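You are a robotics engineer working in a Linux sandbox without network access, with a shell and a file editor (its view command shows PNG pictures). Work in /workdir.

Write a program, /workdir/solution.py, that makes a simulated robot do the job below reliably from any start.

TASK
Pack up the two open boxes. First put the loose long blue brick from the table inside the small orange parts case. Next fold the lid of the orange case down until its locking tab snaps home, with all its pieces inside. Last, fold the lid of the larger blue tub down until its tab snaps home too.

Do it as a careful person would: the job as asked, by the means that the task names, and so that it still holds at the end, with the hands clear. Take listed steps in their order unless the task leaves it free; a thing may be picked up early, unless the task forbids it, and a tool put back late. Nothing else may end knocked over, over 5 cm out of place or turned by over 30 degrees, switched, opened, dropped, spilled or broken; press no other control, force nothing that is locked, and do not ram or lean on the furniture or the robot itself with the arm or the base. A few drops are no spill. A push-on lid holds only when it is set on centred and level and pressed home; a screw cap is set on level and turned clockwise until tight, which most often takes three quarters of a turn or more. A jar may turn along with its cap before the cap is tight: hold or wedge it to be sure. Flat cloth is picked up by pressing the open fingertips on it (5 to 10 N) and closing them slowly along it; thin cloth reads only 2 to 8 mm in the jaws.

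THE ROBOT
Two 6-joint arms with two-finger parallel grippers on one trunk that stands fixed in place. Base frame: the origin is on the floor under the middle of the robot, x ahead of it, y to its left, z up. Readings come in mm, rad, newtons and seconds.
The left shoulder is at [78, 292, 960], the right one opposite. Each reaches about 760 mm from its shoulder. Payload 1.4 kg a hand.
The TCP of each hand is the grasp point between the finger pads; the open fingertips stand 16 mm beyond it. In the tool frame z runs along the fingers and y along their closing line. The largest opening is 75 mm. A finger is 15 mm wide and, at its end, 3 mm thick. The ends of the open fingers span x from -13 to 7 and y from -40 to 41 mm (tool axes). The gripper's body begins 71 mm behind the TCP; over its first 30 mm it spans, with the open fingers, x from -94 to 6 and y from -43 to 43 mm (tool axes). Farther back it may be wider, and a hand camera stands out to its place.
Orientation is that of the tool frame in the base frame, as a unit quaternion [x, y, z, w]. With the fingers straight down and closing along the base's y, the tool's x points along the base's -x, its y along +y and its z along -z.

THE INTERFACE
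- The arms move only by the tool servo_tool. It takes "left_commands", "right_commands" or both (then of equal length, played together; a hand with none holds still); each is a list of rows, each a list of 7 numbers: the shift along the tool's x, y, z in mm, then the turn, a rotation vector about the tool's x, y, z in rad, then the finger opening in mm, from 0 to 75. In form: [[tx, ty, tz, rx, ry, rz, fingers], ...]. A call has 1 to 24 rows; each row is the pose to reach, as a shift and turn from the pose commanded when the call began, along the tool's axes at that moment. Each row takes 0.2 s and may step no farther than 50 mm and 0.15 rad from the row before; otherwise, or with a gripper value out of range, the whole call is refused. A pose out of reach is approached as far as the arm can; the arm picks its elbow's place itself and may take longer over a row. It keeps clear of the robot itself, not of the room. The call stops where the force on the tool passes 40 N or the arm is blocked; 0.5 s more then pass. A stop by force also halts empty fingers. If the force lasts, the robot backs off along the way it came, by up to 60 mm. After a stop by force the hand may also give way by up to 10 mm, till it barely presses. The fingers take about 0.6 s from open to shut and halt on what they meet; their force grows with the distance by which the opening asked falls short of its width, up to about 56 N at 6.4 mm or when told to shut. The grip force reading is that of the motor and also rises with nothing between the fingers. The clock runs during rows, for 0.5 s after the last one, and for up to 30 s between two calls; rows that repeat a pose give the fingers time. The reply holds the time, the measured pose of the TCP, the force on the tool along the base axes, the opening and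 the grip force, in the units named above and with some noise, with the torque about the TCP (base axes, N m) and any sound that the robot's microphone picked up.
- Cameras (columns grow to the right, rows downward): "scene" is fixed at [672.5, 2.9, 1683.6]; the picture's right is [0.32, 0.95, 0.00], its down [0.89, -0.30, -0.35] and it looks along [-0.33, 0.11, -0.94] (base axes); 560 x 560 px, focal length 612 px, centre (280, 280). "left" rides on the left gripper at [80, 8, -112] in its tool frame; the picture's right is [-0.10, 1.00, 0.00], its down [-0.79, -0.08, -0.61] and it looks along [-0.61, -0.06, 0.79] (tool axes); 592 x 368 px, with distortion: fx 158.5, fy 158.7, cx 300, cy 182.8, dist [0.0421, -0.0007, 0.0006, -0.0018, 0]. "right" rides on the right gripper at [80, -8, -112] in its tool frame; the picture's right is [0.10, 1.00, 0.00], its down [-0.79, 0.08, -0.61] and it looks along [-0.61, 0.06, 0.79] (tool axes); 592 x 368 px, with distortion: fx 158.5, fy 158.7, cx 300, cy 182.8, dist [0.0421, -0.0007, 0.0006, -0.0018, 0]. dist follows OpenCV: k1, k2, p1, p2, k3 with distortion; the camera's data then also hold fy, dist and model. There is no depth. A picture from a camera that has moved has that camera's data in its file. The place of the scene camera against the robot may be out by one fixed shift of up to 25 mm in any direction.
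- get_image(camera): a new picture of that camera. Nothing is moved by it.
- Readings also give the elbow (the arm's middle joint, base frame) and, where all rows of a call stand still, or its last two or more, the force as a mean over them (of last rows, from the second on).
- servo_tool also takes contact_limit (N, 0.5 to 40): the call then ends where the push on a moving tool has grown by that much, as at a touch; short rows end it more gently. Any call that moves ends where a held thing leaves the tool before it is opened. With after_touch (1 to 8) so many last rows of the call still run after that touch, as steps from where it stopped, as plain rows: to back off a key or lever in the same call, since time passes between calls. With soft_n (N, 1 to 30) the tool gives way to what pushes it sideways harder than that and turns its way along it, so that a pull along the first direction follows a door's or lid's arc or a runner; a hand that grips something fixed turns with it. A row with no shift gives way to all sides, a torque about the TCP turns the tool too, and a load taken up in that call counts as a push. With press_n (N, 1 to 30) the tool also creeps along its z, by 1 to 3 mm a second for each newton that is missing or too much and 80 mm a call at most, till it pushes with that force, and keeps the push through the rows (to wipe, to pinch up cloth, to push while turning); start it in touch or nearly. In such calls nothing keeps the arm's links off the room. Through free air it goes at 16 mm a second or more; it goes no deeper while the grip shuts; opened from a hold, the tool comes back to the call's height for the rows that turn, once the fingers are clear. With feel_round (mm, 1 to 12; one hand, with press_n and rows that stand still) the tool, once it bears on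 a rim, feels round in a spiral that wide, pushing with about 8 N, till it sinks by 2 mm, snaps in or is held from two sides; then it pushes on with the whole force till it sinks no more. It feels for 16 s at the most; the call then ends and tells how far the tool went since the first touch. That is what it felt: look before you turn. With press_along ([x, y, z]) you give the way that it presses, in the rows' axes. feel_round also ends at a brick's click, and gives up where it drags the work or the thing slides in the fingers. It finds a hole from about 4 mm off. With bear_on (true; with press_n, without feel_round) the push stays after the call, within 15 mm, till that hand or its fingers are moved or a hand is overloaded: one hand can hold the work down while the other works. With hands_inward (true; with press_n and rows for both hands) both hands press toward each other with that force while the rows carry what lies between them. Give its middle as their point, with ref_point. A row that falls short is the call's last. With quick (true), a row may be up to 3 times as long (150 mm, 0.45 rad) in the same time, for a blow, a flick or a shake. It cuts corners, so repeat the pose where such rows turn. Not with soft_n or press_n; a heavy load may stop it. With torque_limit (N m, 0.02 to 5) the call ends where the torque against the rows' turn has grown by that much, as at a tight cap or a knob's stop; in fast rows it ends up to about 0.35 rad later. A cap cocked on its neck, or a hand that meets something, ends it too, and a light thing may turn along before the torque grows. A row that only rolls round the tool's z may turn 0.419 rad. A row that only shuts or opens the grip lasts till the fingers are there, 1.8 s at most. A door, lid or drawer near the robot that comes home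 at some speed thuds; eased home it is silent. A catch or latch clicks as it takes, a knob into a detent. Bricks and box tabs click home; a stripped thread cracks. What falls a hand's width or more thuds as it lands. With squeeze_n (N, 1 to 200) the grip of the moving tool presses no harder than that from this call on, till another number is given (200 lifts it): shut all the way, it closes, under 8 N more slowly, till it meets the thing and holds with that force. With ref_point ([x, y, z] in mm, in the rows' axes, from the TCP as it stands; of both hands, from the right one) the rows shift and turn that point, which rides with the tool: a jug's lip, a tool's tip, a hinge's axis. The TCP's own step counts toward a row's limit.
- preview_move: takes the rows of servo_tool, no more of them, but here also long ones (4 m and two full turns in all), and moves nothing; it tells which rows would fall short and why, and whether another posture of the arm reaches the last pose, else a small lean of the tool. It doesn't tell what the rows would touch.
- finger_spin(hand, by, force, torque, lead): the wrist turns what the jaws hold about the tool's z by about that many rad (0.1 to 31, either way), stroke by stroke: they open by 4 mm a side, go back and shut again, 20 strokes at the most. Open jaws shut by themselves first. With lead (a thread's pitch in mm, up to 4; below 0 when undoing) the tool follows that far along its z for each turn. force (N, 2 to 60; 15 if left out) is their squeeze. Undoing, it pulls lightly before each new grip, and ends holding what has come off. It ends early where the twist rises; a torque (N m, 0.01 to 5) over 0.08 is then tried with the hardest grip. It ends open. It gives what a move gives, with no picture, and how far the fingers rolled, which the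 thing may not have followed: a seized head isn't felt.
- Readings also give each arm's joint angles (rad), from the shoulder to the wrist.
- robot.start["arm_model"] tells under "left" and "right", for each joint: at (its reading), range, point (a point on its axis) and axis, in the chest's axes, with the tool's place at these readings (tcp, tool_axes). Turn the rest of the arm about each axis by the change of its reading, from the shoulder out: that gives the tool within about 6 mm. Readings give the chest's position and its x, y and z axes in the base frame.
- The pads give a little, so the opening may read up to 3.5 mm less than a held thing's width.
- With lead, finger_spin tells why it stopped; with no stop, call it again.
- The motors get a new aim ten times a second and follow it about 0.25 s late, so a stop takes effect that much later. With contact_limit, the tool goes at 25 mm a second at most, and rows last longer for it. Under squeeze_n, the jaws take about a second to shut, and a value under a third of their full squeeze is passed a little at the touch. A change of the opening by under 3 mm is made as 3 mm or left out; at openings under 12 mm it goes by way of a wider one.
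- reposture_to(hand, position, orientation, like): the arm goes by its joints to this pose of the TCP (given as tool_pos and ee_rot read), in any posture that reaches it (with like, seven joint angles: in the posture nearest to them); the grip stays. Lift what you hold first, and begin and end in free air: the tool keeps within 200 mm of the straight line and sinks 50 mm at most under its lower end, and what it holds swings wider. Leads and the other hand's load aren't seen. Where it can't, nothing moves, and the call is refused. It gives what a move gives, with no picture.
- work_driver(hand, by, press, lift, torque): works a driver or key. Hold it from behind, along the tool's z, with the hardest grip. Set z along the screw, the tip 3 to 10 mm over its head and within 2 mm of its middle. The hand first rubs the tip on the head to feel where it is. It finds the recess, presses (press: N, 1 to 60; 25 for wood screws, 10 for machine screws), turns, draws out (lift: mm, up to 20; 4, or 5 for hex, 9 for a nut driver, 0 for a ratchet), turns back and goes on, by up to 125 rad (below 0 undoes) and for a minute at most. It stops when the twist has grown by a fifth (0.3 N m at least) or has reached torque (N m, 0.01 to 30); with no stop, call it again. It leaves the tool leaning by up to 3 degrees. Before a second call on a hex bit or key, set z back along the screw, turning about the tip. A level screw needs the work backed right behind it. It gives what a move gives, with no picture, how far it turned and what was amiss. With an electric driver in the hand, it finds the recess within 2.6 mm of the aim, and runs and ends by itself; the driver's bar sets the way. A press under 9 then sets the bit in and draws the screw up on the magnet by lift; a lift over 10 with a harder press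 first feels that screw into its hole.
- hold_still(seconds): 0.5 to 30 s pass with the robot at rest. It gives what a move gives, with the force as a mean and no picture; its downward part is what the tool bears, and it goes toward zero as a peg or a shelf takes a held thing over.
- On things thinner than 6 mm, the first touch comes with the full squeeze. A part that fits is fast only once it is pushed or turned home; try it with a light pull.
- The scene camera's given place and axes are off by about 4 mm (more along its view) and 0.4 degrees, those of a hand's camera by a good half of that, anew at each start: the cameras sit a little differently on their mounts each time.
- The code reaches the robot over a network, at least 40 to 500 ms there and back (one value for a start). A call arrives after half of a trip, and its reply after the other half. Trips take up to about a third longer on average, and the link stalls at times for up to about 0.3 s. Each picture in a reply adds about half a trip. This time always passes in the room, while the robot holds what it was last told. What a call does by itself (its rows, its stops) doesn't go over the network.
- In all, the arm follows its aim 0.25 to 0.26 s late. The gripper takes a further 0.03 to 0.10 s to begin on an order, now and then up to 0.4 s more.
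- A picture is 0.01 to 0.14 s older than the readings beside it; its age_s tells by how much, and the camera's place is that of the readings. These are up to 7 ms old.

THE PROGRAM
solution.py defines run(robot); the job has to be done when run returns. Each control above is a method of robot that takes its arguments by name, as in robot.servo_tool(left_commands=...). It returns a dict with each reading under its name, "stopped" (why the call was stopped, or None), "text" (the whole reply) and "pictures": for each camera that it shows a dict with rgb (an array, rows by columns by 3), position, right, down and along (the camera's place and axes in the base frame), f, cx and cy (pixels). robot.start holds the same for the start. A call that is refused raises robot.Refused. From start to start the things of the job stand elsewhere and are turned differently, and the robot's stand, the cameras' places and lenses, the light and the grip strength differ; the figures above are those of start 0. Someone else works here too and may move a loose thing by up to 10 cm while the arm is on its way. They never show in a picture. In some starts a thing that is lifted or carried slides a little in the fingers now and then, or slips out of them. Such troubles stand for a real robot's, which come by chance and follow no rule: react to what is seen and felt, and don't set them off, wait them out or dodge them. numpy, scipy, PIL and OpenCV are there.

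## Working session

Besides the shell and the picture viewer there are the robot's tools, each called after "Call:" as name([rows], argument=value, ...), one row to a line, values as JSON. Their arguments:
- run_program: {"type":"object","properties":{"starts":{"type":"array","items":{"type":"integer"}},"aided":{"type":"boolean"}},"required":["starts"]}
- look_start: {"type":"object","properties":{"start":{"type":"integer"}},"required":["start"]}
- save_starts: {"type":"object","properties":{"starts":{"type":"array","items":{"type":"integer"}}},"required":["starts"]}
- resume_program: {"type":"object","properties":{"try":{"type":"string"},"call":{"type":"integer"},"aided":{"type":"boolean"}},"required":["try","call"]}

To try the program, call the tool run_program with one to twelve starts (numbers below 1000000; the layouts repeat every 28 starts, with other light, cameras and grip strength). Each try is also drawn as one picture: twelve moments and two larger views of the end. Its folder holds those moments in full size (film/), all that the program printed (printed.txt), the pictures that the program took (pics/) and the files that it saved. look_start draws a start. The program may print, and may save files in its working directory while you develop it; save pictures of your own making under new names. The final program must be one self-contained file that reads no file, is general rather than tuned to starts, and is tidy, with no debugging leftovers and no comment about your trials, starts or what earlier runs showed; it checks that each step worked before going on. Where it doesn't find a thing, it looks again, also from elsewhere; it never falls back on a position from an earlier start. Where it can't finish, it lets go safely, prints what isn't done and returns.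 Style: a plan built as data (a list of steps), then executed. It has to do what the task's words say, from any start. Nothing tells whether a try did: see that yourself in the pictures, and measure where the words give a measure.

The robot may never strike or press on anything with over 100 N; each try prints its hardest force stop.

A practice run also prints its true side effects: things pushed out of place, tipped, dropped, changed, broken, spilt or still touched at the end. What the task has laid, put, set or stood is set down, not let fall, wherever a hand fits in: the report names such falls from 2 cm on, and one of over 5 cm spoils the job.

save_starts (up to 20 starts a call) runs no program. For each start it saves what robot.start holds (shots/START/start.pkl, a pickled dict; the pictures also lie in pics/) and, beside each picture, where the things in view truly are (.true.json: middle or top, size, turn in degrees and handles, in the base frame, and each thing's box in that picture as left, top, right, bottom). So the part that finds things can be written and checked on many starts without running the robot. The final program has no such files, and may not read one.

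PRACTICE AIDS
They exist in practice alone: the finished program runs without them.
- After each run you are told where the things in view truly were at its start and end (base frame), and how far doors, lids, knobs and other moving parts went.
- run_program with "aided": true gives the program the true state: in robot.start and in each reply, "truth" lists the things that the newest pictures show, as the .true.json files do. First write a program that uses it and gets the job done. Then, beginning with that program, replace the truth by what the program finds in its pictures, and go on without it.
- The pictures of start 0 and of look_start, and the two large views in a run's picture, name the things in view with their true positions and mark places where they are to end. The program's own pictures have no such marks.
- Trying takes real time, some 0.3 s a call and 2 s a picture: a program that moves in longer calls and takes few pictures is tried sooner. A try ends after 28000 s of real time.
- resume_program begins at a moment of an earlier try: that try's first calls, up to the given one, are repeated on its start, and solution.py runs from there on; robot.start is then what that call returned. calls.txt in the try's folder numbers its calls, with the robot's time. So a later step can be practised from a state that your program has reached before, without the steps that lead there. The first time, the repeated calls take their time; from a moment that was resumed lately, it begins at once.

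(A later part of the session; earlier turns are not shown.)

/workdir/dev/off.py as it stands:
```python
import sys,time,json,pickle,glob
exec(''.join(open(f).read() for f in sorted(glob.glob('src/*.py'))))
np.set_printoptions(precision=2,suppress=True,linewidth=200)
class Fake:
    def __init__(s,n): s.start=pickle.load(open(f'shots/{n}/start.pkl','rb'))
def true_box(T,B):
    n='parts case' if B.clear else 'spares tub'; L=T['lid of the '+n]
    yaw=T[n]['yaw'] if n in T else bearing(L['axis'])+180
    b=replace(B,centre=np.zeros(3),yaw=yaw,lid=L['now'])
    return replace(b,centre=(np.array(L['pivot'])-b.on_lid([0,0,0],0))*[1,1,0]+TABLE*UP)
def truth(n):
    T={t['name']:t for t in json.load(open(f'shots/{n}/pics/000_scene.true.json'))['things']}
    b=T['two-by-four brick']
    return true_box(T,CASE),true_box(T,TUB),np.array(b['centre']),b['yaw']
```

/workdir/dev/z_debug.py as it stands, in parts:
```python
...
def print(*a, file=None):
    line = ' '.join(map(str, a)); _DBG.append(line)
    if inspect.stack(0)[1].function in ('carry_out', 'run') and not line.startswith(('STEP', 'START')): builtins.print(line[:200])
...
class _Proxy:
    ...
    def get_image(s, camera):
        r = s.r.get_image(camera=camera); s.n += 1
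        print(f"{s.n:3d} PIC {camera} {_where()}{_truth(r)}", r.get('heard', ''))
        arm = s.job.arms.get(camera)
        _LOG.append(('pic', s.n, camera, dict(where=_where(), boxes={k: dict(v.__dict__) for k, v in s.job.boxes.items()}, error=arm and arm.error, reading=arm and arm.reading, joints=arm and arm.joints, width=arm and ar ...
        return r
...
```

Call:
run_program(starts=[1,3,5,6,7,8,9,10], aided=true)

```text
start 1: the program ran to its end; ended at 159 s after 84 calls; force stops 0; side effects: none; picture: runs/007_start1/film.png
truly, at the start (base frame, mm): two-by-four brick middle [327.0, 146.0, 766.0], turned 1.0 degrees; parts case middle [594.0, -161.0, 782.0], turned -127.0 degrees; lid of the parts case middle [659.0, -210.0, 857.0], turned to 115.0 degrees (shut 0.0, open 115.0); lid of the spares tub middle [666.0, 183.0, 907.0], turned to 115.0 degrees (shut 0.0, open 115.0); empty parts bag middle [491.0, -81.0, 762.0], its own corners [[410.0, -86.0, 761.0], [475.0, -161.0, 760.0], [572.0, -75.0, 763.0], [509.0, -3.0, 761.0]], 100% lying open; one-by-two brick middle [577.0, -120.0, 770.0], turned -102.0 degrees; two-by-two brick middle [596.0, -97.0, 770.0], turned -47.0 degrees; two-by-four plate middle [606.0, -122.0, 766.0], turned -122.0 degrees; spares tub middle [588.0, 260.0, 798.0], turned -135.0 degrees
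truly, at the end (base frame, mm): two-by-four brick middle [579.0, -184.0, 770.0], turned 49.0 degrees; parts case middle [601.0, -160.0, 782.0], turned -126.0 degrees; lid of the parts case middle [596.0, -157.0, 802.0], turned to -0.0 degrees (shut 0.0, open 115.0); lid of the spares tub middle [590.0, 265.0, 834.0], turned to -0.0 degrees (shut 0.0, open 115.0); spares tub middle [593.0, 262.0, 798.0], turned -134.0 degrees
truly, parts that move: lid of the parts case turns from 0 (shut) to 115 (open) degrees: 115 at the start, -0 to 115 on the way, -0 at the end; lid of the spares tub turns from 0 (shut) to 115 (open) degrees: 115 at the start, -0 to 115 on the way, -0 at the end; desk lamp switch slides from 0 (shut) to 2 (open) mm: -0 at the start, -0 to -0 on the way, -0 at the end
The blue brick is in the orange case, and both boxes are snapped shut.

start 3: the program ran to its end; ended at 124 s after 65 calls; force stops 0; side effects: none; picture: runs/007_start3/film.png
truly, at the start (base frame, mm): two-by-four brick middle [367.0, 45.0, 766.0], turned -145.0 degrees; parts case middle [574.0, -150.0, 782.0], turned -135.0 degrees; lid of the parts case middle [632.0, -208.0, 857.0], turned to 115.0 degrees (shut 0.0, open 115.0); lid of the spares tub middle [631.0, 218.0, 907.0], turned to 115.0 degrees (shut 0.0, open 115.0); empty parts bag middle [456.0, -46.0, 762.0], its own corners [[375.0, -51.0, 761.0], [440.0, -126.0, 760.0], [536.0, -40.0, 763.0], [474.0, 32.0, 761.0]], 100% lying open; spares tub middle [553.0, 295.0, 798.0], turned -135.0 degrees; one-by-two brick middle [563.0, -107.0, 770.0], turned -110.0 degrees; two-by-two brick middle [585.0, -87.0, 770.0], turned -55.0 degrees; two-by-four plate middle [591.0, -113.0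, 766.0], turned -130.0 degrees; two-by-two brick middle [608.0, -156.0, 770.0], turned -120.0 degrees; one-by-four brick middle [619.0, -134.0, 770.0], turned -43.0 degrees; one-by-four brick middle [626.0, -123.0, 770.0], turned -51.0 degrees; one-by-two tile middle [669.0, 129.0, 766.0], turned -119.0 degrees
truly, at the end (base frame, mm): two-by-four brick middle [556.0, -174.0, 770.0], turned -137.0 degrees; parts case middle [580.0, -149.0, 782.0], turned -137.0 degrees; lid of the parts case middle [576.0, -146.0, 802.0], turned to -0.0 degrees (shut 0.0, open 115.0); lid of the spares tub middle [546.0, 292.0, 838.0], turned to 2.6 degrees (shut 0.0, open 115.0); spares tub middle [549.0, 289.0, 798.0], turned -135.0 degrees; one-by-two tile middle [669.0, 129.0, 766.0], turned -119.0 degrees; empty parts bag middle [456.0, -46.0, 762.0], its own corners [[375.0, -51.0, 761.0], [440.0, -126.0, 760.0], [536.0, -40.0, 763.0], [474.0, 32.0, 761.0]], 100% lying open; one-by-four tile middle [670.0, 90.0, 766.0], turned -103.0 degrees; building plate middle [704.0, 244.0, 762.0], turned -127.0 degrees; one-by-two brick middle [697.0, 148.0, 770.0], turned -97.0 degrees; two-by-two brick middle [727.0, 175.0, 770.0], turned 24.0 degrees; sorting tray middle [693.0, 71.0, 773.0], turned -135.0 degrees; two-by-two brick middle [728.0, 134.0, 770.0], turned -44.0 degrees; dark grey one-by-two plate middle [638.0, -16.0, 766.0], turned -125.0 degrees; two-by-two tile middle [718.0, 76.0, 766.0], turned -81.0 degrees; one-by-two brick middle [736.0, 105.0, 770.0], turned -5.0 degrees
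truly, parts that move: lid of the parts case turns from 0 (shut) to 115 (open) degrees: 115 at the start, -0 to 115 on the way, -0 at the end; lid of the spares tub turns from 0 (shut) to 115 (open) degrees: 115 at the start, 2.6 to 115 on the way, 2.6 at the end
snap the blue tub shut: the right arm cannot reach that far
snap the blue tub shut: the right arm cannot reach that far
snap the blue tub shut: the right arm cannot reach that far
snap the blue tub shut: the right arm cannot reach that far
take the hands away: the right arm cannot reach that far
take the hands away: the right arm cannot reach that far
take the hands away: the right arm cannot reach that far
Not done: snap the blue tub shut

start 5: the program ran to its end; ended at 158 s after 88 calls; force stops 0; side effects: none; picture: runs/007_start5/film.png
truly, at the start (base frame, mm): two-by-four brick middle [423.0, 204.0, 766.0], turned 155.0 degrees; parts case middle [559.0, -195.0, 782.0], turned -147.0 degrees; lid of the parts case middle [604.0, -263.0, 857.0], turned to 115.0 degrees (shut 0.0, open 115.0); lid of the spares tub middle [666.0, 183.0, 907.0], turned to 115.0 degrees (shut 0.0, open 115.0); empty parts bag middle [491.0, -81.0, 762.0], its own corners [[410.0, -86.0, 761.0], [475.0, -161.0, 760.0], [572.0, -75.0, 763.0], [509.0, -3.0, 761.0]], 100% lying open; one-by-two brick middle [557.0, -151.0, 770.0], turned -122.0 degrees; two-by-two brick middle [582.0, -135.0, 770.0], turned -67.0 degrees; two-by-four plate middle [583.0, -162.0, 766.0], turned -142.0 degrees; two-by-two brick middle [591.0, -207.0, 770.0], turned -132.0 degrees; one-by-four brick middle [606.0, -188.0, 770.0], turned -55.0 degrees; one-by-four brick middle [616.0, -179.0, 770.0], turned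 -63.0 degrees
truly, at the end (base frame, mm): two-by-four brick middle [535.0, -211.0, 770.0], turned 123.0 degrees; parts case middle [565.0, -194.0, 782.0], turned -146.0 degrees; lid of the parts case middle [562.0, -189.0, 802.0], turned to -0.0 degrees (shut 0.0, open 115.0); lid of the spares tub middle [592.0, 259.0, 834.0], turned to -0.0 degrees (shut 0.0, open 115.0); spares tub middle [595.0, 256.0, 798.0], turned -131.0 degrees
truly, parts that move: lid of the parts case turns from 0 (shut) to 115 (open) degrees: 115 at the start, -0 to 115 on the way, -0 at the end; lid of the spares tub turns from 0 (shut) to 115 (open) degrees: 115 at the start, -0 to 115 on the way, -0 at the end; desk lamp switch slides from 0 (shut) to 2 (open) mm: -0 at the start, -0 to -0 on the way, -0 at the end
The blue brick is in the orange case, and both boxes are snapped shut.

start 6: the program ran to its end; ended at 255 s after 125 calls; force stops 0; side effects: none; picture: runs/007_start6/film.png
truly, at the start (base frame, mm): two-by-four brick middle [316.0, 12.0, 766.0], turned 103.0 degrees; parts case middle [570.0, -189.0, 782.0], turned 60.0 degrees; lid of the parts case middle [500.0, -148.0, 857.0], turned to 115.0 degrees (shut 0.0, open 115.0); lid of the spares tub middle [666.0, 183.0, 907.0], turned to 115.0 degrees (shut 0.0, open 115.0); empty parts bag middle [491.0, -81.0, 762.0], its own corners [[410.0, -86.0, 761.0], [475.0, -161.0, 760.0], [572.0, -75.0, 763.0], [509.0, -3.0, 761.0]], 100% lying open; two-by-two brick middle [536.0, -192.0, 770.0], turned 75.0 degrees; one-by-four brick middle [532.0, -216.0, 770.0], turned 152.0 degrees; one-by-four brick middle [527.0, -229.0, 770.0], turned 144.0 degrees; two-by-four plate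 middle [564.0, -229.0, 766.0], turned 65.0 degrees; spares tub middle [588.0, 260.0, 798.0], turned -135.0 degrees; two-by-two brick middle [577.0, -253.0, 770.0], turned 140.0 degrees; one-by-two brick middle [592.0, -227.0, 770.0], turned 85.0 degrees
truly, at the end (base frame, mm): two-by-four brick middle [607.0, -132.0, 770.0], turned 50.0 degrees; parts case middle [583.0, -160.0, 782.0], turned 51.0 degrees; lid of the parts case middle [587.0, -163.0, 802.0], turned to -0.0 degrees (shut 0.0, open 115.0); lid of the spares tub middle [583.0, 259.0, 834.0], turned to -0.0 degrees (shut 0.0, open 115.0); spares tub middle [586.0, 256.0, 798.0], turned -133.0 degrees; one-by-four brick middle [533.0, -194.0, 770.0], turned 135.0 degrees; one-by-four brick middle [539.0, -182.0, 770.0], turned 144.0 degrees; two-by-two brick middle [578.0, -225.0, 770.0], turned 131.0 degrees
truly, parts that move: lid of the parts case turns from 0 (shut) to 115 (open) degrees: 115 at the start, -0 to 115 on the way, -0 at the end; lid of the spares tub turns from 0 (shut) to 115 (open) degrees: 115 at the start, -0 to 115 on the way, -0 at the end; desk lamp switch slides from 0 (shut) to 2 (open) mm: -0 at the start, -0 to -0 on the way, -0 at the end
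snap the orange case shut: the right arm stopped short (stopped in row 2 (right hand): the arm was blocked (hand on something outside); the commanded pose is now the measured one)
The blue brick is in the orange case, and both boxes are snapped shut.

start 7: the program ran to its end; ended at 171 s after 81 calls; force stops 0; side effects: none; picture: runs/007_start7/film.png
truly, at the start (base frame, mm): two-by-four brick middle [307.0, 99.0, 766.0], turned 53.0 degrees; parts case middle [574.0, -150.0, 782.0], turned -135.0 degrees; lid of the parts case middle [632.0, -208.0, 857.0], turned to 115.0 degrees (shut 0.0, open 115.0); lid of the spares tub middle [631.0, 218.0, 907.0], turned to 115.0 degrees (shut 0.0, open 115.0); empty parts bag middle [456.0, -46.0, 762.0], its own corners [[375.0, -50.0, 761.0], [440.0, -126.0, 760.0], [536.0, -40.0, 763.0], [474.0, 33.0, 761.0]], 100% lying open; spares tub middle [553.0, 296.0, 798.0], turned -135.0 degrees; one-by-two brick middle [563.0, -107.0, 770.0], turned -110.0 degrees; two-by-two brick middle [585.0, -87.0, 770.0], turned -55.0 degrees; two-by-four plate middle [591.0, -113.0, 766.0], turned -130.0 degrees; two-by-two brick middle [608.0, -155.0, 770.0], turned -120.0 degrees; one-by-four brick middle [619.0, -134.0, 770.0], turned -43.0 degrees; one-by-four brick middle [627.0, -123.0, 770.0], turned -51.0 degrees; one-by-two tile middle [669.0, 129.0, 766.0], turned -119.0 degrees
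truly, at the end (base frame, mm): two-by-four brick middle [571.0, -174.0, 770.0], turned 44.0 degrees; parts case middle [591.0, -150.0, 782.0], turned -134.0 degrees; lid of the parts case middle [587.0, -147.0, 802.0], turned to -0.0 degrees (shut 0.0, open 115.0); lid of the spares tub middle [555.0, 302.0, 834.0], turned to -0.0 degrees (shut 0.0, open 115.0); spares tub middle [558.0, 299.0, 798.0], turned -133.0 degrees
truly, parts that move: lid of the parts case turns from 0 (shut) to 115 (open) degrees: 115 at the start, -0 to 115 on the way, -0 at the end; lid of the spares tub turns from 0 (shut) to 115 (open) degrees: 115 at the start, -0 to 115 on the way, -0 at the end
The blue brick is in the orange case, and both boxes are snapped shut.

start 8: the program ran to its end; ended at 170 s after 81 calls; force stops 0; side effects: none; picture: runs/007_start8/film.png
truly, at the start (base frame, mm): two-by-four brick middle [477.0, 25.0, 766.0], turned 81.0 degrees; parts case middle [610.0, -185.0, 782.0], turned -135.0 degrees; lid of the parts case middle [667.0, -243.0, 857.0], turned to 115.0 degrees (shut 0.0, open 115.0); lid of the spares tub middle [666.0, 183.0, 907.0], turned to 115.0 degrees (shut 0.0, open 115.0); empty parts bag middle [491.0, -81.0, 762.0], its own corners [[410.0, -86.0, 761.0], [475.0, -161.0, 760.0], [572.0, -75.0, 763.0], [509.0, -3.0, 761.0]], 100% lying open; one-by-two brick middle [598.0, -143.0, 770.0], turned -110.0 degrees; spares tub middle [588.0, 260.0, 798.0], turned -135.0 degrees; two-by-two brick middle [620.0, -122.0, 770.0], turned -55.0 degrees
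truly, at the end (base frame, mm): two-by-four brick middle [597.0, -204.0, 770.0], turned 34.0 degrees; parts case middle [617.0, -181.0, 782.0], turned -136.0 degrees; lid of the parts case middle [613.0, -178.0, 802.0], turned to -0.0 degrees (shut 0.0, open 115.0); lid of the spares tub middle [584.0, 261.0, 834.0], turned to -0.0 degrees (shut 0.0, open 115.0); spares tub middle [588.0, 259.0, 798.0], turned -132.0 degrees
truly, parts that move: lid of the parts case turns from 0 (shut) to 115 (open) degrees: 115 at the start, -0 to 115 on the way, -0 at the end; lid of the spares tub turns from 0 (shut) to 115 (open) degrees: 115 at the start, -0 to 115 on the way, -0 at the end
The blue brick is in the orange case, and both boxes are snapped shut.

start 9: the program ran to its end; ended at 155 s after 82 calls; force stops 1, the hardest at 40 N; side effects: none; picture: runs/007_start9/film.png
truly, at the start (base frame, mm): two-by-four brick middle [443.0, 137.0, 766.0], turned -152.0 degrees; parts case middle [610.0, -185.0, 782.0], turned -135.0 degrees; lid of the parts case middle [667.0, -243.0, 857.0], turned to 115.0 degrees (shut 0.0, open 115.0); lid of the spares tub middle [666.0, 183.0, 907.0], turned to 115.0 degrees (shut 0.0, open 115.0); empty parts bag middle [491.0, -81.0, 762.0], its own corners [[410.0, -86.0, 761.0], [475.0, -161.0, 760.0], [572.0, -75.0, 763.0], [509.0, -3.0, 761.0]], 100% lying open; one-by-two brick middle [598.0, -143.0, 770.0], turned -110.0 degrees; spares tub middle [588.0, 260.0, 798.0], turned -135.0 degrees; two-by-two brick middle [620.0, -122.0, 770.0], turned -55.0 degrees; two-by-four plate middle [627.0, -148.0, 766.0], turned -130.0 degrees; two-by-two brick middle [644.0, -191.0, 770.0], turned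 -120.0 degrees; one-by-four brick middle [654.0, -169.0, 770.0], turned -43.0 degrees; one-by-four brick middle [662.0, -158.0, 770.0], turned -51.0 degrees
truly, at the end (base frame, mm): two-by-four brick middle [588.0, -206.0, 770.0], turned -135.0 degrees; parts case middle [612.0, -186.0, 782.0], turned -135.0 degrees; lid of the parts case middle [608.0, -183.0, 802.0], turned to -0.0 degrees (shut 0.0, open 115.0); lid of the spares tub middle [586.0, 262.0, 834.0], turned to -0.0 degrees (shut 0.0, open 115.0); spares tub middle [589.0, 259.0, 798.0], turned -134.0 degrees
truly, parts that move: lid of the parts case turns from 0 (shut) to 115 (open) degrees: 115 at the start, -0 to 115 on the way, -0 at the end; lid of the spares tub turns from 0 (shut) to 115 (open) degrees: 115 at the start, -0 to 115 on the way, -0 at the end
The blue brick is in the orange case, and both boxes are snapped shut.

start 10: the program ran to its end; ended at 153 s after 84 calls; force stops 0; side effects: none; picture: runs/007_start10/film.png
truly, at the start (base frame, mm): two-by-four brick middle [492.0, -32.0, 766.0], turned -125.0 degrees; parts case middle [610.0, -256.0, 782.0], turned -135.0 degrees; lid of the parts case middle [667.0, -314.0, 857.0], turned to 115.0 degrees (shut 0.0, open 115.0); lid of the spares tub middle [666.0, 112.0, 907.0], turned to 115.0 degrees (shut 0.0, open 115.0); empty parts bag middle [491.0, -152.0, 762.0], its own corners [[410.0, -157.0, 761.0], [475.0, -232.0, 760.0], [572.0, -146.0, 763.0], [509.0, -73.0, 761.0]], 100% lying open; one-by-two brick middle [598.0, -213.0, 770.0], turned -110.0 degrees; two-by-two brick middle [620.0, -193.0, 770.0], turned -55.0 degrees; spares tub middle [588.0, 189.0, 798.0],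 turned -135.0 degrees; two-by-four plate middle [627.0, -219.0, 766.0], turned -130.0 degrees; two-by-two brick middle [644.0, -262.0, 770.0], turned -120.0 degrees; one-by-four brick middle [654.0, -240.0, 770.0], turned -43.0 degrees
truly, at the end (base frame, mm): two-by-four brick middle [597.0, -280.0, 770.0], turned -135.0 degrees; parts case middle [619.0, -257.0, 782.0], turned -133.0 degrees; lid of the parts case middle [615.0, -253.0, 802.0], turned to -0.0 degrees (shut 0.0, open 115.0); lid of the spares tub middle [594.0, 193.0, 834.0], turned to -0.0 degrees (shut 0.0, open 115.0); empty parts bag middle [491.0, -152.0, 762.0], its own corners [[410.0, -157.0, 761.0], [475.0, -232.0, 760.0], [572.0, -146.0, 763.0], [509.0, -73.0, 761.0]], 100% lying open
truly, parts that move: lid of the parts case turns from 0 (shut) to 115 (open) degrees: 115 at the start, -0 to 115 on the way, -0 at the end; lid of the spares tub turns from 0 (shut) to 115 (open) degrees: 115 at the start, -0 to 115 on the way, -0 at the end
The blue brick is in the orange case, and both boxes are snapped shut.
```

```bash
cd /workdir; grep -n "" runs/007_start3/debug.txt | tail -32 | cut -c1-220; echo; grep -h "heard" runs/007*/debug.txt | cut -c1-170
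```

```text
63: 46 t=86.3 r snap_lid>press_lid>touch_down n=4 tip=[ 556.8 -110.1  808.7] lag=[1.1 0.5 6.8] [ 0.5 -0.4  0.2] F=[-1.4, -0.8, 0.4] op=0.0/44.0
64: 47 t=87.5 r snap_lid>press_lid>touch_down n=2 tip=[ 557.8 -109.6  802.2] lag=[2.1 1.  7.3] [ 0.5 -0.5  0. ] F=[4.7, 2.7, 1.7] op=0.0/43.9
65: 48 t=88.4 r snap_lid>press_lid>touch_down n=2 tip=[ 557.8 -110.1  800.8] lag=[ 2.1  0.5 12.9] [ 0.5 -0.5  0. ] F=[6.1, 2.0, 3.9] op=0.0/43.2
66: 49 t=89.8 r snap_lid>press_lid>press_until_click n=4 tip=[ 557.1 -109.8  805.5] lag=[17.2  5.2 30. ] [ 1.8 -4.7 -0. ] F=[2.0, 0.8, 8.4] op=0.0/43.9
67: 50 t=91.0 r snap_lid>press_lid>press_until_click n=3 tip=[ 556.7 -109.6  803.4] lag=[26.4  8.2 43. ] [ 2.4 -7.   0. ] F=[4.2, 0.8, 11.4] op=0.0/43.9
68: 51 t=92.2 r snap_lid>press_lid>press_until_click n=3 tip=[ 555.5 -110.1  799.4] lag=[35.2 10.8 53.7] [ 3.1 -9.1 -0.1] F=[4.6, 0.9, 15.0] op=0.0/43.8 heard: click
69: 52 t=93.7 r snap_lid>press_lid>press_until_click n=5 tip=[ 558.6 -110.3  807.5] lag=[ 0.9 -0.2  0.4] [-0.1  0.2 -0. ] F=[6.5, 3.1, 0.9] op=0.0/43.6
70: 53 t=95.3 r snap_lid>press_lid>rise n=5 tip=[ 557.7 -111.   852.4] lag=[-0.8 -0.6 -5. ] [-0.1  0.5  0. ] F=[-8.3, -3.1, -2.5] op=0.0/43.8
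71:STEP fold down the lid of the blue tub
72: 54 t=99.1 r fold_lid>face>peer>travel n=16 tip=[488.8 201.6 936.7] lag=[ -0.1  -2.4 -13.7] [-1.2  1.1  0.2] F=[4.9, 6.1, -0.1] op=0.0/44.0
73: 55 t=99.9 r fold_lid>face>peer>travel n=1 tip=[477.4 219.8 947.1] lag=[ -0.3  -1.8 -11.5] [-0.9  0.5  0.2] F=[-1.0, -1.3, -1.1] op=0.0/43.8
74: 56 PIC right fold_lid>face>align case=[580, -149, 782],-137,0 lid=-0  tub=[553, 295, 798],-135,0 lid=115 brick=[556, -174, 770],-137,0 
75:       hand_error [-5.5 -0.7 -0.7] [ 18.9   8.4 -17.6] share=1.00
76: 57 t=105.0 r fold_lid>travel n=15 tip=[567.8 121.  970.1] lag=[-0.2  0.2  0.3] [-0.3 -0.1  0.1] F=[3.9, 2.0, 2.0] op=59.8/0.0
77: 58 t=106.6 r fold_lid n=5 tip=[597.6 160.2 954.8] lag=[ 0.2 -2.3  5.3] [ 0.3 -0.7  0.3] F=[-7.8, -5.9, -0.8] op=59.8/0.0
78: 59 t=107.3 r fold_lid>settle n=1 tip=[597.9 162.5 949.5] lag=[ 0.6 -1.7  4.4] [ 0.4 -0.6  0.2] F=[-10.3, -9.0, -1.4] op=59.8/0.0
79: 60 t=108.9 r fold_lid>grip n=3 tip=[598.1 162.5 949.4] lag=[ 0.8 -1.7  4.3] [ 0.3 -0.7  0.2] F=[-2.5, -2.0, -0.2] op=2.6/57.2
80: 61 t=112.7 r fold_lid n=16 tip=[552.9 214.2 958.9] lag=[3.1 2.  5.6] [ 1.5 -0.6  0. ] F=[1.8, 1.5, -0.4] op=2.6/57.1
81: 62 t=116.5 r fold_lid n=16 tip=[505.6 256.9 931.2] lag=[-0.5  0.8  6.3] [1.3 0.4 0.4] F=[-0.3, -0.5, 0.4] op=2.6/56.4
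82: 63 t=119.1 r fold_lid n=10 tip=[486.3 276.7 896.2] lag=[-0.1  0.8  3.9] [1.4 0.6 0.5] F=[-1.1, -5.9, 0.7] op=2.6/57.0
83: 64 t=121.7 r fold_lid n=10 tip=[486.6 274.7 880.6] lag=[-0.2 -0.9  0.2] [-0.3  0.5  0.4] F=[-3.4, -8.2, 1.5] op=60.0/0.6
84: 65 t=123.5 r fold_lid n=6 tip=[439.4 251.6 897.3] lag=[ 1.8 -0.4 -8.5] [-1.2  0.7  0.1] F=[4.2, 10.2, -3.5] op=60.0/0.0
85:STEP snap the blue tub shut
86:snap the blue tub shut: the right arm cannot reach that far
87:snap the blue tub shut: the right arm cannot reach that far
88:snap the blue tub shut: the right arm cannot reach that far
89:snap the blue tub shut: the right arm cannot reach that far
90:STEP take the hands away
91:take the hands away: the right arm cannot reach that far
92:take the hands away: the right arm cannot reach that far
93:take the hands away: the right arm cannot reach that far
94:Not done: snap the blue tub shut

 55 t=99.6 r snap_lid>press_lid>press_until_click n=4 tip=[ 558.8 -135.1  803. ] lag=[18.5  6.9 29.7] [ 1.7 -5.   0.1] F=[2.3, 0.4, 8.3] op=0.0/42.7 heard: click
 81 t=152.4 l snap_lid>press_lid>press_until_click n=2 tip=[544.9 306.5 834.5] lag=[19.1 -1.2 35.3] [-0.1 -5.7 -0. ] F=[3.8, 1.0, 9.8] op=0.0/45.9 heard: click
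 53 t=93.8 r snap_lid>press_lid>press_until_click n=4 tip=[ 582.3 -222.2  803.5] lag=[19.4  2.5 30.9] [ 1.  -5.2 -0. ] F=[5.6, 0.8, 8.1] op=0.0/40.4 heard: click
 81 t=147.3 l snap_lid>press_lid>press_until_click n=3 tip=[546.3 242.3 835.5] lag=[23.4 -3.7 38.2] [-0.9 -6.9  0. ] F=[2.6, -0.1, 11.3] op=0.0/44.6 heard: click
 51 t=92.2 r snap_lid>press_lid>press_until_click n=3 tip=[ 555.5 -110.1  799.4] lag=[35.2 10.8 53.7] [ 3.1 -9.1 -0.1] F=[4.6, 0.9, 15.0] op=0.0/43.8 heard: click
 61 t=102.4 r snap_lid>press_lid>press_until_click n=3 tip=[ 533.9 -157.1  802. ] lag=[35.2 10.5 52.5] [ 2.8 -9.1 -0. ] F=[-1.1, -0.6, 15.8] op=0.0/42.1 heard: click
 84 t=151.3 l snap_lid>press_lid>touch_down n=2 tip=[545.6 308.8 835.4] lag=[ 3.5 -1.7 14.5] [-0.1 -1.4 -0.5] F=[8.6, 1.2, 5.6] op=0.0/41.8 heard: click
 94 t=191.3 r snap_lid>press_lid>press_until_click n=7 tip=[ 616.  -194.   803.7] lag=[25.5  5.7 37.2] [ 1.1 -6.7  0. ] F=[-3.9, -0.3, 8.1] op=0.0/40.5 heard: click
121 t=247.9 l snap_lid>press_lid>touch_down n=2 tip=[546.4 300.4 830.1] lag=[-0.2 -3.4 11.4] [-0.3 -0.4 -0.5] F=[6.2, -1.5, 7.0] op=0.0/41.1 heard: click
 52 t=106.1 r snap_lid>press_lid>press_until_click n=3 tip=[ 557.7 -114.9  799.6] lag=[34.6 14.6 57.6] [ 3.6 -9.  -0. ] F=[2.1, 0.6, 14.6] op=0.0/38.5 heard: click
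 78 t=163.9 l snap_lid>press_lid>press_until_click n=2 tip=[521.5 343.6 833.6] lag=[14.5  0.5 29.9] [ 0.4 -4.6 -0.2] F=[-7.7, -0.6, 8.3] op=0.0/37.1 heard: click
 53 t=106.7 r snap_lid>press_lid>press_until_click n=3 tip=[ 593.9 -158.5  805.2] lag=[23.8  7.  36. ] [ 1.9 -6.4  0. ] F=[1.0, 0.0, 8.8] op=0.0/35.9 heard: click
 78 t=163.0 l snap_lid>press_lid>press_until_click n=3 tip=[548.9 299.6 835.1] lag=[22.9 -0.9 36.7] [-0.  -6.6 -0. ] F=[-3.7, 0.1, 11.7] op=0.0/39.0 heard: click
 54 t=97.3 r snap_lid>press_lid>press_until_click n=3 tip=[ 578.2 -166.2  806.6] lag=[45.6 11.8 65.9] [  2.9 -12.   -0.1] F=[0.5, 0.9, -0.2] op=10.0/0.1 heard: click stop
 79 t=148.8 l snap_lid>press_lid>press_until_click n=3 tip=[539.6 296.5 833.7] lag=[23.5 -0.4 34.9] [-0.1 -6.7  0. ] F=[-5.8, -1.2, 8.6] op=0.0/32.3 heard: click
```

```bash
cd /workdir; awk '/STEP fold down the lid of the orange/,/STEP fold down the lid of the blue/' runs/007_start6/debug.txt | cut -c1-190 | head -62
```

```text
STEP fold down the lid of the orange case
 37 t=72.2 r fold_lid>face>peer>travel n=1 tip=[ 559.3 -208.7  886.3] lag=[ 0.5 -0.   0.2] [-0.2  0.2  0.4] F=[7.0, 0.8, 1.5] op=27.0/0.0
 38 PIC right fold_lid>face>align case=[570, -189, 782],60,0 lid=115 lid=115 brick=[591, -158, 770],58,0 
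       hand_error [ 0.3 -2.1  0.1] [-1.4 -2.9  4.8] share=1.00
 39 t=79.6 r fold_lid>travel n=16 tip=[ 445.4 -224.7  955.6] lag=[0.6 0.  2.9] [-0.2 -0.2 -0.3] F=[0.8, -0.3, 3.0] op=59.9/0.0
 40 t=80.9 r fold_lid>travel n=3 tip=[ 439.3 -224.7  910.5] lag=[ 1.2 -0.1  3.2] [-0.1 -0.1 -0.3] F=[-0.3, -0.3, 1.5] op=59.9/0.0
 41 t=82.6 r fold_lid n=5 tip=[ 467.5 -193.2  877. ] lag=[-3.4 -0.9 -0.4] [0.  0.4 0.2] F=[-3.5, -1.7, 1.4] op=59.9/0.0
 42 t=84.3 r fold_lid>grip n=3 tip=[ 469.7 -193.   877.5] lag=[-1.3 -0.7 -0. ] [-0.1  0.1 -0.1] F=[-3.0, -1.2, 0.4] op=2.3/52.9
 43 t=88.2 r fold_lid n=16 tip=[ 516.8 -215.9  886.9] lag=[1.2 1.8 5.2] [-0.2 -1.1  0.3] F=[-5.4, 2.9, 0.6] op=2.3/52.6
 44 t=90.0 r fold_lid n=5 tip=[ 530.4 -224.   883.4] lag=[1.4 1.4 6.9] [-0.  -1.4  0.1] F=[-10.3, 3.7, 0.5] op=2.3/53.6
 45 t=93.5 r fold_lid n=14 tip=[ 545.  -234.1  840.6] lag=[-1.2  1.2  4.7] [ 0.   0.  -0.1] F=[-10.6, 5.1, 1.7] op=59.6/0.1
 46 t=95.5 r fold_lid n=6 tip=[ 536.6 -280.   878.5] lag=[0.7 0.7 3.3] [-0.2 -0.2 -0. ] F=[-4.0, 3.1, 0.1] op=59.6/0.1
STEP snap the orange case shut
 47 t=98.4 r snap_lid>press_lid>face>peer>travel n=11 tip=[ 558.3 -210.9  881.8] lag=[-0.5 -2.4 -4.4] [0.2 0.4 0.1] F=[3.4, 0.0, 0.6] op=0.0/39.6
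 48 PIC right snap_lid>press_lid>face>align case=[573, -182, 782],58,0 lid=72.1 lid=115 brick=[595, -152, 770],56,0 
       hand_error [ 0.4 -2.3  1.8] [ -3.6 -12.2   4.5] share=1.00
 49 t=103.9 r snap_lid>press_lid>travel n=16 tip=[ 540.4 -226.5  856.7] lag=[ 0.7 -1.   3.5] [ 0.3 -0.6  0.3] F=[-10.0, -3.9, 0.1] op=0.0/39.4
 50 t=106.6 r snap_lid>press_lid>travel n=10 tip=[ 607.5 -213.3  857.1] lag=[-1.3 -0.2  4.1] [ 0.3 -0.3  0.2] F=[-8.3, -1.5, -0.2] op=0.0/39.6
 51 t=107.7 r snap_lid>press_lid n=2 tip=[ 610.  -212.7  839.4] lag=[1.1 0.4 9.3] [ 0.3 -0.8  0.1] F=[1.7, 0.2, 2.9] op=0.0/39.6
 52 t=108.7 r snap_lid>press_lid>settle n=1 tip=[ 607.8 -212.   828.9] lag=[-0.1  1.5  6.4] [ 0.4 -0.5  0.2] F=[-11.7, -3.7, -0.7] op=0.0/39.6
 53 t=110.3 r snap_lid>press_lid>touch_down n=4 tip=[ 610.7 -212.6  813.3] lag=[ 2.7  0.8 11.7] [ 0.5 -1.1  0.1] F=[-0.7, -0.1, 2.5] op=0.0/39.7
 54 t=111.4 r snap_lid>press_lid>touch_down n=2 tip=[ 610.7 -213.1  806. ] lag=[ 2.7  0.4 11.5] [ 0.4 -1.   0.1] F=[3.3, 1.9, 3.0] op=0.0/39.2
 55 t=112.5 r snap_lid>press_lid>touch_down n=2 tip=[ 613.3 -212.5  805.3] lag=[ 5.2  1.  17.6] [ 0.5 -1.7  0.1] F=[-0.2, -0.5, 4.8] op=0.0/39.6
 56 t=114.0 r snap_lid>press_lid>press_until_click n=4 tip=[ 611.7 -213.   804.8] lag=[25.4  1.7 36.6] [ 1.  -6.5 -0.4] F=[5.3, 2.2, 7.0] op=0.0/39.6
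 57 t=115.6 r snap_lid>press_lid>press_until_click n=4 tip=[ 611.1 -212.5  803.5] lag=[39.4  3.7 54.3] [ 1.  -9.8 -0.5] F=[-5.6, -2.1, 11.6] op=0.0/39.6
 58 t=116.9 r snap_lid>press_lid>press_until_click n=3 tip=[ 610.2 -212.   802.7] lag=[53.9  5.8 71.4] [  1.2 -13.4  -0.6] F=[-7.0, -2.0, 15.7] op=0.0/39.7
 59 t=118.4 r snap_lid>press_lid>press_until_click n=3 tip=[ 609.6 -211.7  802.1] lag=[69.4  7.9 87.8] [  1.4 -16.7  -0.7] F=[1.7, 0.3, 19.6] op=0.0/39.2
 60 t=119.7 r snap_lid>press_lid>press_until_click n=3 tip=[ 607.  -212.4  799.2] lag=[ 83.6   9.2 101. ] [  1.5 -19.7  -0.6] F=[-0.8, -0.6, 24.0] op=0.0/39.5
 61 t=121.1 r snap_lid>press_lid>press_until_click n=3 tip=[ 604.5 -214.1  793.4] lag=[ 98.5   9.6 110.2] [  1.4 -22.4  -0.7] F=[1.2, 0.0, 28.0] op=0.0/39.5
 62 t=122.1 r snap_lid>press_lid>press_until_click n=3 tip=[ 616.2 -213.2  805.2] lag=[127.3  12.8 135.3] [  1.5 -28.8  -1. ] F=[1.6, 0.4, 3.6] op=0.0/40.4 stopped in row 2 (right hand): the
snap the orange case shut: the right arm stopped short (stopped in row 2 (right hand): the arm was blocked (hand on something outside); the commanded pose is now the measured one)
 63 t=123.4 r survey>let_go>grip n=3 tip=[ 616.4 -213.1  805.6] lag=[0.2 0.1 0.4] [0. 0. 0.] F=[1.1, 0.5, 1.5] op=0.0/39.4
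 64 t=124.9 r survey>let_go>rise n=4 tip=[ 603.3 -216.1  825.7] lag=[-12.3  -2.9 -24.2] [-0.5  4.1  0.1] F=[4.8, 0.2, -2.5] op=0.0/39.9
 65 t=129.1 r survey>park>travel n=16 tip=[ 338.8 -413.3  977.2] lag=[ 1.9 -4.4  1.6] [-0.3  2.7  0.4] F=[-0.7, 1.0, -1.1] op=0.0/39.1
 66 t=130.4 r survey>park>travel n=3 tip=[ 254.3 -425.4  988.8] lag=[ 2.5 -3.7  4.9] [-0.4  3.   0.4] F=[5.0, -1.7, 1.2] op=0.0/39.8
 67 PIC scene survey case=[579, -169, 782],51,0 lid=83.4  tub=[588, 260, 798],-135,0 lid=115 brick=[604, -141, 770],50,0 
       find_box_again [ 582.2 -171.3  770.6] 51.6 lid=115.0 share=0.98
       find_box_again [587.9 259.4 763.7] -134.8 lid=115.0 share=1.00
       find_brick None
 68 t=139.2 r snap_lid>fold_lid>face>peer>travel n=16 tip=[ 531.4 -221.6  910.3] lag=[-9.1 -3.8 -7.4] [-0.2  3.1 -0. ] F=[-6.6, -2.1, -1.0] op=0.0/39.2
 69 t=140.4 r snap_lid>fold_lid>face>peer>travel n=2 tip=[ 546.  -180.7  901.9] lag=[-9.9 -2.6 -8.4] [-0.2  3.3  0.2] F=[-8.6, -2.2, -1.6] op=0.0/39.4
 70 PIC right snap_lid>fold_lid>face>align case=[579, -169, 782],51,0 lid=83.4 lid=115 brick=[604, -141, 770],50,0 
       hand_error [ 0.7 -1.2 -0. ] [0.  0.3 5.4] share=0.98
 71 t=148.1 r snap_lid>fold_lid>travel n=16 tip=[ 399.4 -208.3  904.4] lag=[-4.7 -0.9 -4. ] [-0.1  3.4  0.4] F=[4.5, 2.0, 1.5] op=60.5/0.2
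 72 t=151.4 r snap_lid>fold_lid>travel n=13 tip=[ 436.6 -182.3  901.4] lag=[-5.9 -0.5 -5.2] [-0.   3.5 -0.1] F=[3.0, 1.4, -0.6] op=60.5/0.1
 73 t=152.3 r snap_lid>fold_lid>settle n=1 tip=[ 440.8 -181.6  905.8] lag=[-6.5 -0.3 -5.4] [0.1 3.7 0.4] F=[2.3, 1.5, 0.4] op=60.5/0.0
 74 t=154.0 r snap_lid>fold_lid n=5 tip=[ 472.5 -157.4  875.6] lag=[-12.3  -3.1  -5.8] [0.  3.5 0.7] F=[-3.7, -1.9, 1.0] op=60.5/0.0
 75 t=154.9 r snap_lid>fold_lid>settle n=1 tip=[ 479.6 -155.6  876.1] lag=[-11.5  -3.4  -6.8] [-0.1  3.3  0.4] F=[-3.4, -2.6, 1.3] op=60.5/0.1
 76 t=156.6 r snap_lid>fold_lid>grip n=3 tip=[ 480.8 -155.6  876.9] lag=[-10.3  -3.4  -6.1] [-0.   3.2  0.6] F=[-2.8, -0.7, 0.4] op=2.5/53.0
 77 t=160.5 r snap_lid>fold_lid n=16 tip=[ 518.8 -177.6  885.1] lag=[-6.5  1.6 -3.4] [-0.2  2.1  0.7] F=[-5.0, 0.8, -0.3] op=2.5/54.5
 78 t=164.4 r snap_lid>fold_lid n=16 tip=[ 552.  -203.1  872.3] lag=[-4.9  1.1  1.2] [0.4 1.8 0.4] F=[-4.8, 2.3, 0.0] op=2.5/52.9
 79 t=165.7 r snap_lid>fold_lid n=3 tip=[ 556.1 -206.6  867.7] lag=[-5.9  1.6  2. ] [0.3 1.6 0.2] F=[-6.7, 3.5, 1.6] op=2.5/52.9
 80 t=168.8 r snap_lid>fold_lid n=12 tip=[ 554.  -206.8  838. ] lag=[-10.    3.1  -4.3] [0.3 2.9 0.6] F=[-6.2, 2.8, 1.2] op=59.9/0.1
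 81 t=170.8 r snap_lid>fold_lid n=6 tip=[ 535.2 -259.9  867.1] lag=[-8.   1.6 -2.4] [0.3 2.6 0.5] F=[-7.9, 5.3, 1.1] op=59.9/0.0
 82 t=174.8 r snap_lid>press_lid>face>peer>travel n=16 tip=[ 478.4 -234.2  844.6] lag=[ -9.8  -1.3 -10.1] [0.7 3.7 0.5] F=[4.4, -1.0, -2.5] op=0.0/41.8
 83 t=177.3 r snap_lid>press_lid>face>peer>travel n=9 tip=[ 547.1 -180.4  892.8] lag=[ -8.7  -2.3 -17.3] [-0.1  4.3  0.5] F=[4.5, 0.0, -1.0] op=0.0/41.5
 84 PIC right snap_lid>press_lid>face>align case=[582, -160, 782],51,0 lid=2.6 lid=115 brick=[606, -133, 770],50,0 
       hand_error [ 0.  -1.5 -0.1] [-3.8 -7.6  4.4] share=0.98
 85 t=180.5 r snap_lid>press_lid>travel n=5 tip=[ 600.8 -194.4  845.3] lag=[-12.    1.3  -7.1] [0.2 3.1 1.2] F=[-12.5, -2.7, -0.8] op=0.0/41.1
 86 t=181.6 r snap_lid>press_lid n=2 tip=[ 604.  -193.5  826.4] lag=[-8.9  2.2 -3.1] [0.3 2.4 1.2] F=[-5.3, -1.4, 1.8] op=0.0/41.1
 87 t=182.7 r snap_lid>press_lid>settle n=1 tip=[ 609.9 -194.3  823.2] lag=[-10.5   3.4  -9. ] [0.3 2.6 1.2] F=[-9.8, -2.5, -0.1] op=0.0/40.9
 88 t=183.6 r snap_lid>press_lid>settle n=1 tip=[ 611.7 -196.3  826.7] lag=[-11.3   2.7 -10.8] [0.3 3.1 0.9] F=[-3.4, -0.6, -0.4] op=0.0/40.6
```

```bash
cd /workdir; python - <<'EOF'
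exec(open('dev/off.py').read())
print([(n,round(truth(n)[0].yaw),round(truth(n)[1].yaw)) for n in range(28)])
EOF
python dev/dry.py | grep -o "^[0-9]* \|fold([^)]*)" | tr '\n' ' '; ls runs/007_start6/film runs/007_start6/pics | grep -v json | tr '\n' ' '
```

```text
[(0, 48, -135), (1, -127, -135), (2, -125, -135), (3, -135, -135), (4, -124, -135), (5, -147, 225), (6, 60, -135), (7, -135, -135), (8, -135, -135), (9, -135, -135), (10, -135, -135), (11, -136, -135), (12, 44, -135), (13, -135, -135), (14, 39, -135), (15, 44, 225), (16, -135, -135), (17, -135, -135), (18, 56, -135), (19, 41, -135), (20, -135, 225), (21, 35, -135), (22, -135, -135), (23, -135, -135), (24, -135, -135), (25, -135, -135), (26, -135, -135), (27, -132, 225)]
0  fold(30,18 g20 s0.5) fold(30,12 g19) 1  fold(60,12 g16 s0.3) fold(30,12 g19) 2  fold(60,12 g16 s0.4) fold(30,12 g19) 3  fold(65,18 g25 s0.3) fold(30,12 g19) 4  fold(60,12 g16 s0.2) fold(30,12 g19) 5  fold(65,18 g25 s0.8) fold(30,12 g19) 6  fold(60,12 g17 s0.5) fold(30,12 g19) 7  fold(65,18 g25 s0.3) fold(30,12 g19) 8  fold(60,12 g16 s0.3) fold(30,12 g19) 9  fold(60,12 g16 s0.3) fold(30,12 g19) 10  fold(60,12 g16 s0.2) fold(30,12 g19) 11  fold(60,12 g16 s0.4) fold(30,12 g19) 12  fold(30,18 g20 s0.9) fold(30,12 g19) 13  fold(65,18 g25 s0.3) fold(30,12 g19) 14  fold(30,18 g20 s0.3) fold(30,12 g19) 15  fold(50,12 g16 s0.1) fold(30,12 g18) 16  fold(70,24 g33 s0.4) fold(30,12 g19) 17  fold(60,12 g16 s0.3) fold(30,12 g19) 18  fold(40,18 g23 s0.9) fold(30,12 g19) 19  fold(40,18 g23 s0.5) fold(30,12 g19) 20  fold(60,12 g16 s0.2) fold(30,12 g19) 21  fold(30,18 g20 s0.6) fold(30,12 g19) 22  fold(60,12 g16 s0.3) fold(30,12 g19) 23  fold(60,12 g16 s0.3) fold(30,12 g19) 24  fold(60,12 g16 s0.2) fold(30,12 g19) 25  fold(60,12 g16 s0.2) fold(30,12 g19) 26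  fold(65,18 g25 s0.7) fold(30,12 g18) 27  fold(45,18 g21 s0.2) fold(30,12 g18) runs/007_start6/film: 00_0s.png 01_21s.png 02_40s.png 03_61s.png 04_88s.png 05_104s.png 06_117s.png 07_131s.png 08_157s.png 09_185s.png 10_219s.png 11_255s.png  runs/007_start6/pics: 000_left.png 000_right.png 000_scene.png 006_scene.png 010_right.png 015_right.png 020_right.png 026_right.png 034_right.png 045_right.png 047_right.png 060_right.png 085_scene.png 089_right.png 107_right.png 124_right.png 142_left.png 
```

View /workdir/runs/007_start6/film.png

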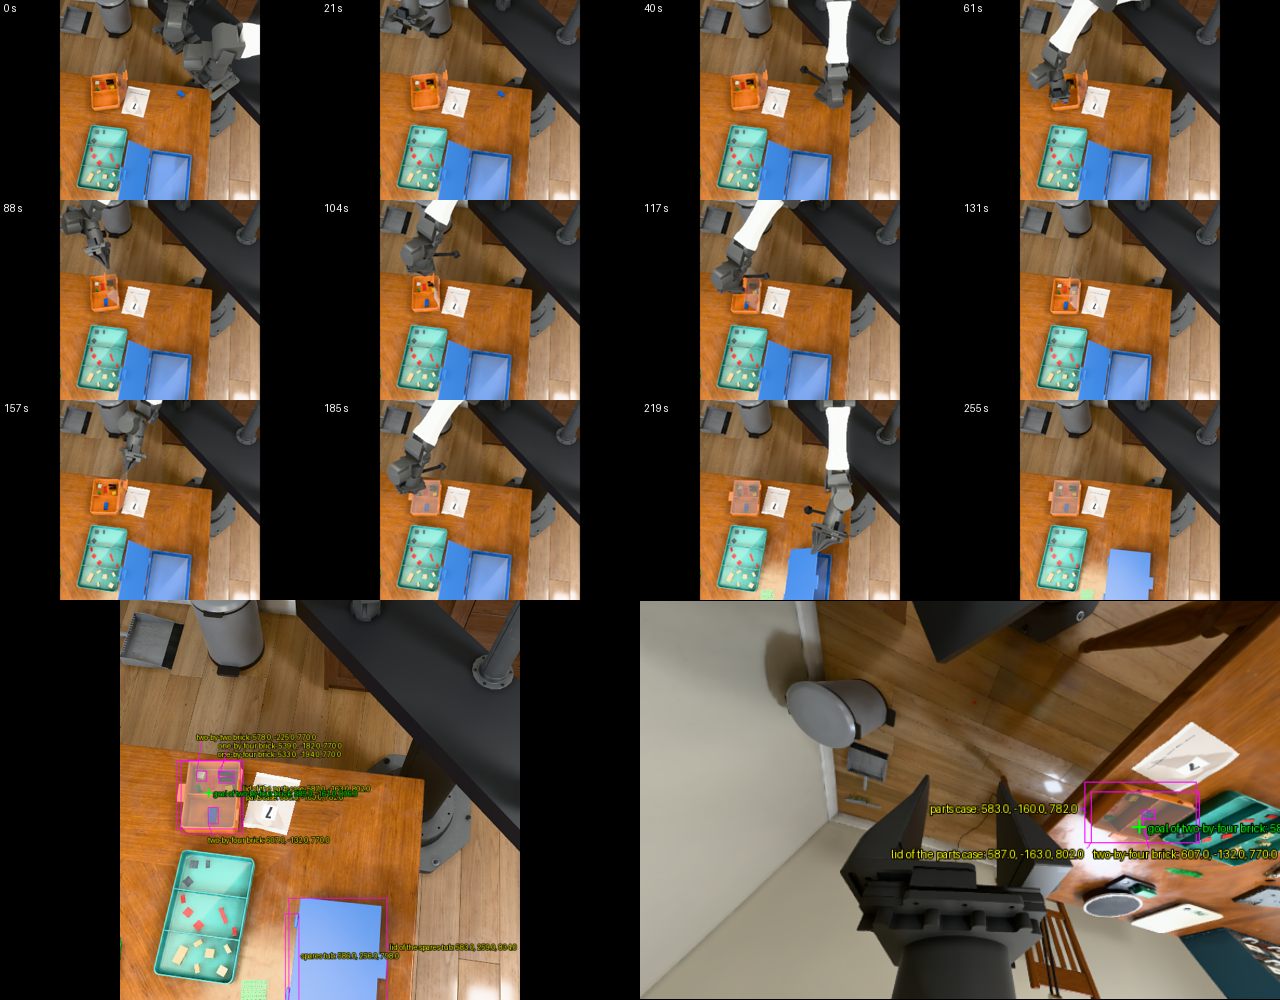

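```bash
cd /workdir; sed -n 44,62p runs/007_start6/calls.txt | cut -c1-120; for d in runs/00[567]_*; do f=$d/debug.txt; [ -f $f ] || f=$d/printed.txt; echo $d $(grep -o "brick=\[[0-9, -]*766\]" $f | uniq | tr '\n' ' ') $(grep -c "pick_brick>brick_near" $f); done
cp solution.py /tmp/keep.py; cat > solution.py <<'EOF'
def run(robot):
    r = robot.get_image(camera="scene")
    t = r["truth"]; t = t if isinstance(t, list) else t["things"]
    print([(x["name"], x.get("now"), x["centre"]) for x in t if "lid" in x["name"]])
EOF
```

```text
44 90.0 s servo_tool
45 93.5 s servo_tool
46 95.5 s servo_tool
47 98.4 s servo_tool
48 98.6 s get_image
49 103.9 s servo_tool
50 106.6 s servo_tool
51 107.7 s servo_tool
52 108.7 s servo_tool
53 110.3 s servo_tool
54 111.4 s servo_tool
55 112.5 s servo_tool
56 114.0 s servo_tool
57 115.6 s servo_tool
58 116.9 s servo_tool
59 118.4 s servo_tool
60 119.7 s servo_tool
61 121.1 s servo_tool
62 122.1 s servo_tool
runs/005_start4 brick=[445, 49, 766] 4
runs/006_start0 brick=[377, 69, 766] 3
runs/006_start13 brick=[436, 179, 766] 5
runs/006_start15 brick=[450, 105, 766] 3
runs/006_start17 brick=[448, 200, 766] 5
runs/006_start2 brick=[543, 89, 766] 3
runs/006_start26 brick=[403, 208, 766] 3
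runs/007_start1 brick=[327, 146, 766] 3
runs/007_start10 brick=[492, -32, 766] 3
runs/007_start3 brick=[367, 45, 766] 2
runs/007_start5 brick=[423, 204, 766] 4
runs/007_start6 brick=[316, 12, 766] 3
runs/007_start7 brick=[307, 99, 766] 3
runs/007_start8 brick=[477, 25, 766] 3
runs/007_start9 brick=[443, 137, 766] 3
```

Call:
resume_program(try="007_start6", call=46, aided=true)

```text
start 6: the program ran to its end; ended at 96 s after 1 calls; force stops 0; side effects: none; picture: runs/008_start6/film.png
truly, at the start (base frame, mm): two-by-four brick middle [316.0, 12.0, 766.0], turned 103.0 degrees; parts case middle [570.0, -189.0, 782.0], turned 60.0 degrees; lid of the parts case middle [500.0, -148.0, 857.0], turned to 115.0 degrees (shut 0.0, open 115.0); lid of the spares tub middle [666.0, 183.0, 907.0], turned to 115.0 degrees (shut 0.0, open 115.0); empty parts bag middle [491.0, -81.0, 762.0], its own corners [[410.0, -86.0, 761.0], [475.0, -161.0, 760.0], [572.0, -75.0, 763.0], [509.0, -3.0, 761.0]], 100% lying open; two-by-two brick middle [536.0, -192.0, 770.0], turned 75.0 degrees; one-by-four brick middle [532.0, -216.0, 770.0], turned 152.0 degrees; one-by-four brick middle [527.0, -229.0, 770.0], turned 144.0 degrees; two-by-four plate middle [564.0, -229.0, 766.0], turned 65.0 degrees; spares tub middle [588.0, 260.0, 798.0], turned -135.0 degrees; two-by-two brick middle [577.0, -253.0, 770.0], turned 140.0 degrees; one-by-two brick middle [592.0, -227.0, 770.0], turned 85.0 degrees
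truly, at the end (base frame, mm): two-by-four brick middle [596.0, -154.0, 770.0], turned 58.0 degrees; parts case middle [575.0, -186.0, 782.0], turned 60.0 degrees; lid of the parts case middle [553.0, -173.0, 854.0], turned to 59.6 degrees (shut 0.0, open 115.0); lid of the spares tub middle [666.0, 183.0, 907.0], turned to 115.0 degrees (shut 0.0, open 115.0); two-by-two brick middle [581.0, -249.0, 770.0], turned 140.0 degrees; one-by-four brick middle [531.0, -225.0, 770.0], turned 144.0 degrees; one-by-four brick middle [536.0, -213.0, 770.0], turned 152.0 degrees; two-by-four plate middle [568.0, -226.0, 766.0], turned 65.0 degrees; one-by-two brick middle [597.0, -224.0, 770.0], turned 85.0 degrees; two-by-two brick middle [540.0, -189.0, 770.0], turned 75.0 degrees; empty parts bag middle [491.0, -81.0, 762.0], its own corners [[410.0, -86.0, 761.0], [475.0, -161.0, 760.0], [572.0, -75.0, 763.0], [509.0, -3.0, 761.0]], 100% lying open; dark grey two-by-two plate middle [696.0, -68.0, 766.0], turned -131.0 degrees; dark grey one-by-two plate middle [673.0, -51.0, 766.0], turned -125.0 degrees; desk lamp middle [794.0, -355.0, 988.0], turned -135.0 degrees; dark grey two-by-two plate middle [724.0, -45.0, 766.0], turned 8.0 degrees; one-by-two tile middle [751.0, -21.0, 766.0], turned -114.0 degrees
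truly, parts that move: lid of the parts case turns from 0 (shut) to 115 (open) degrees: 115 at the start, 59.6 to 115 on the way, 59.6 at the end; lid of the spares tub turns from 0 (shut) to 115 (open) degrees: 115 at the start, 115 to 115 on the way, 115 at the end
[('lid of the parts case', 59.6, [553.0, -173.0, 854.0]), ('lid of the spares tub', 115.0, [666.0, 183.0, 907.0])]
```

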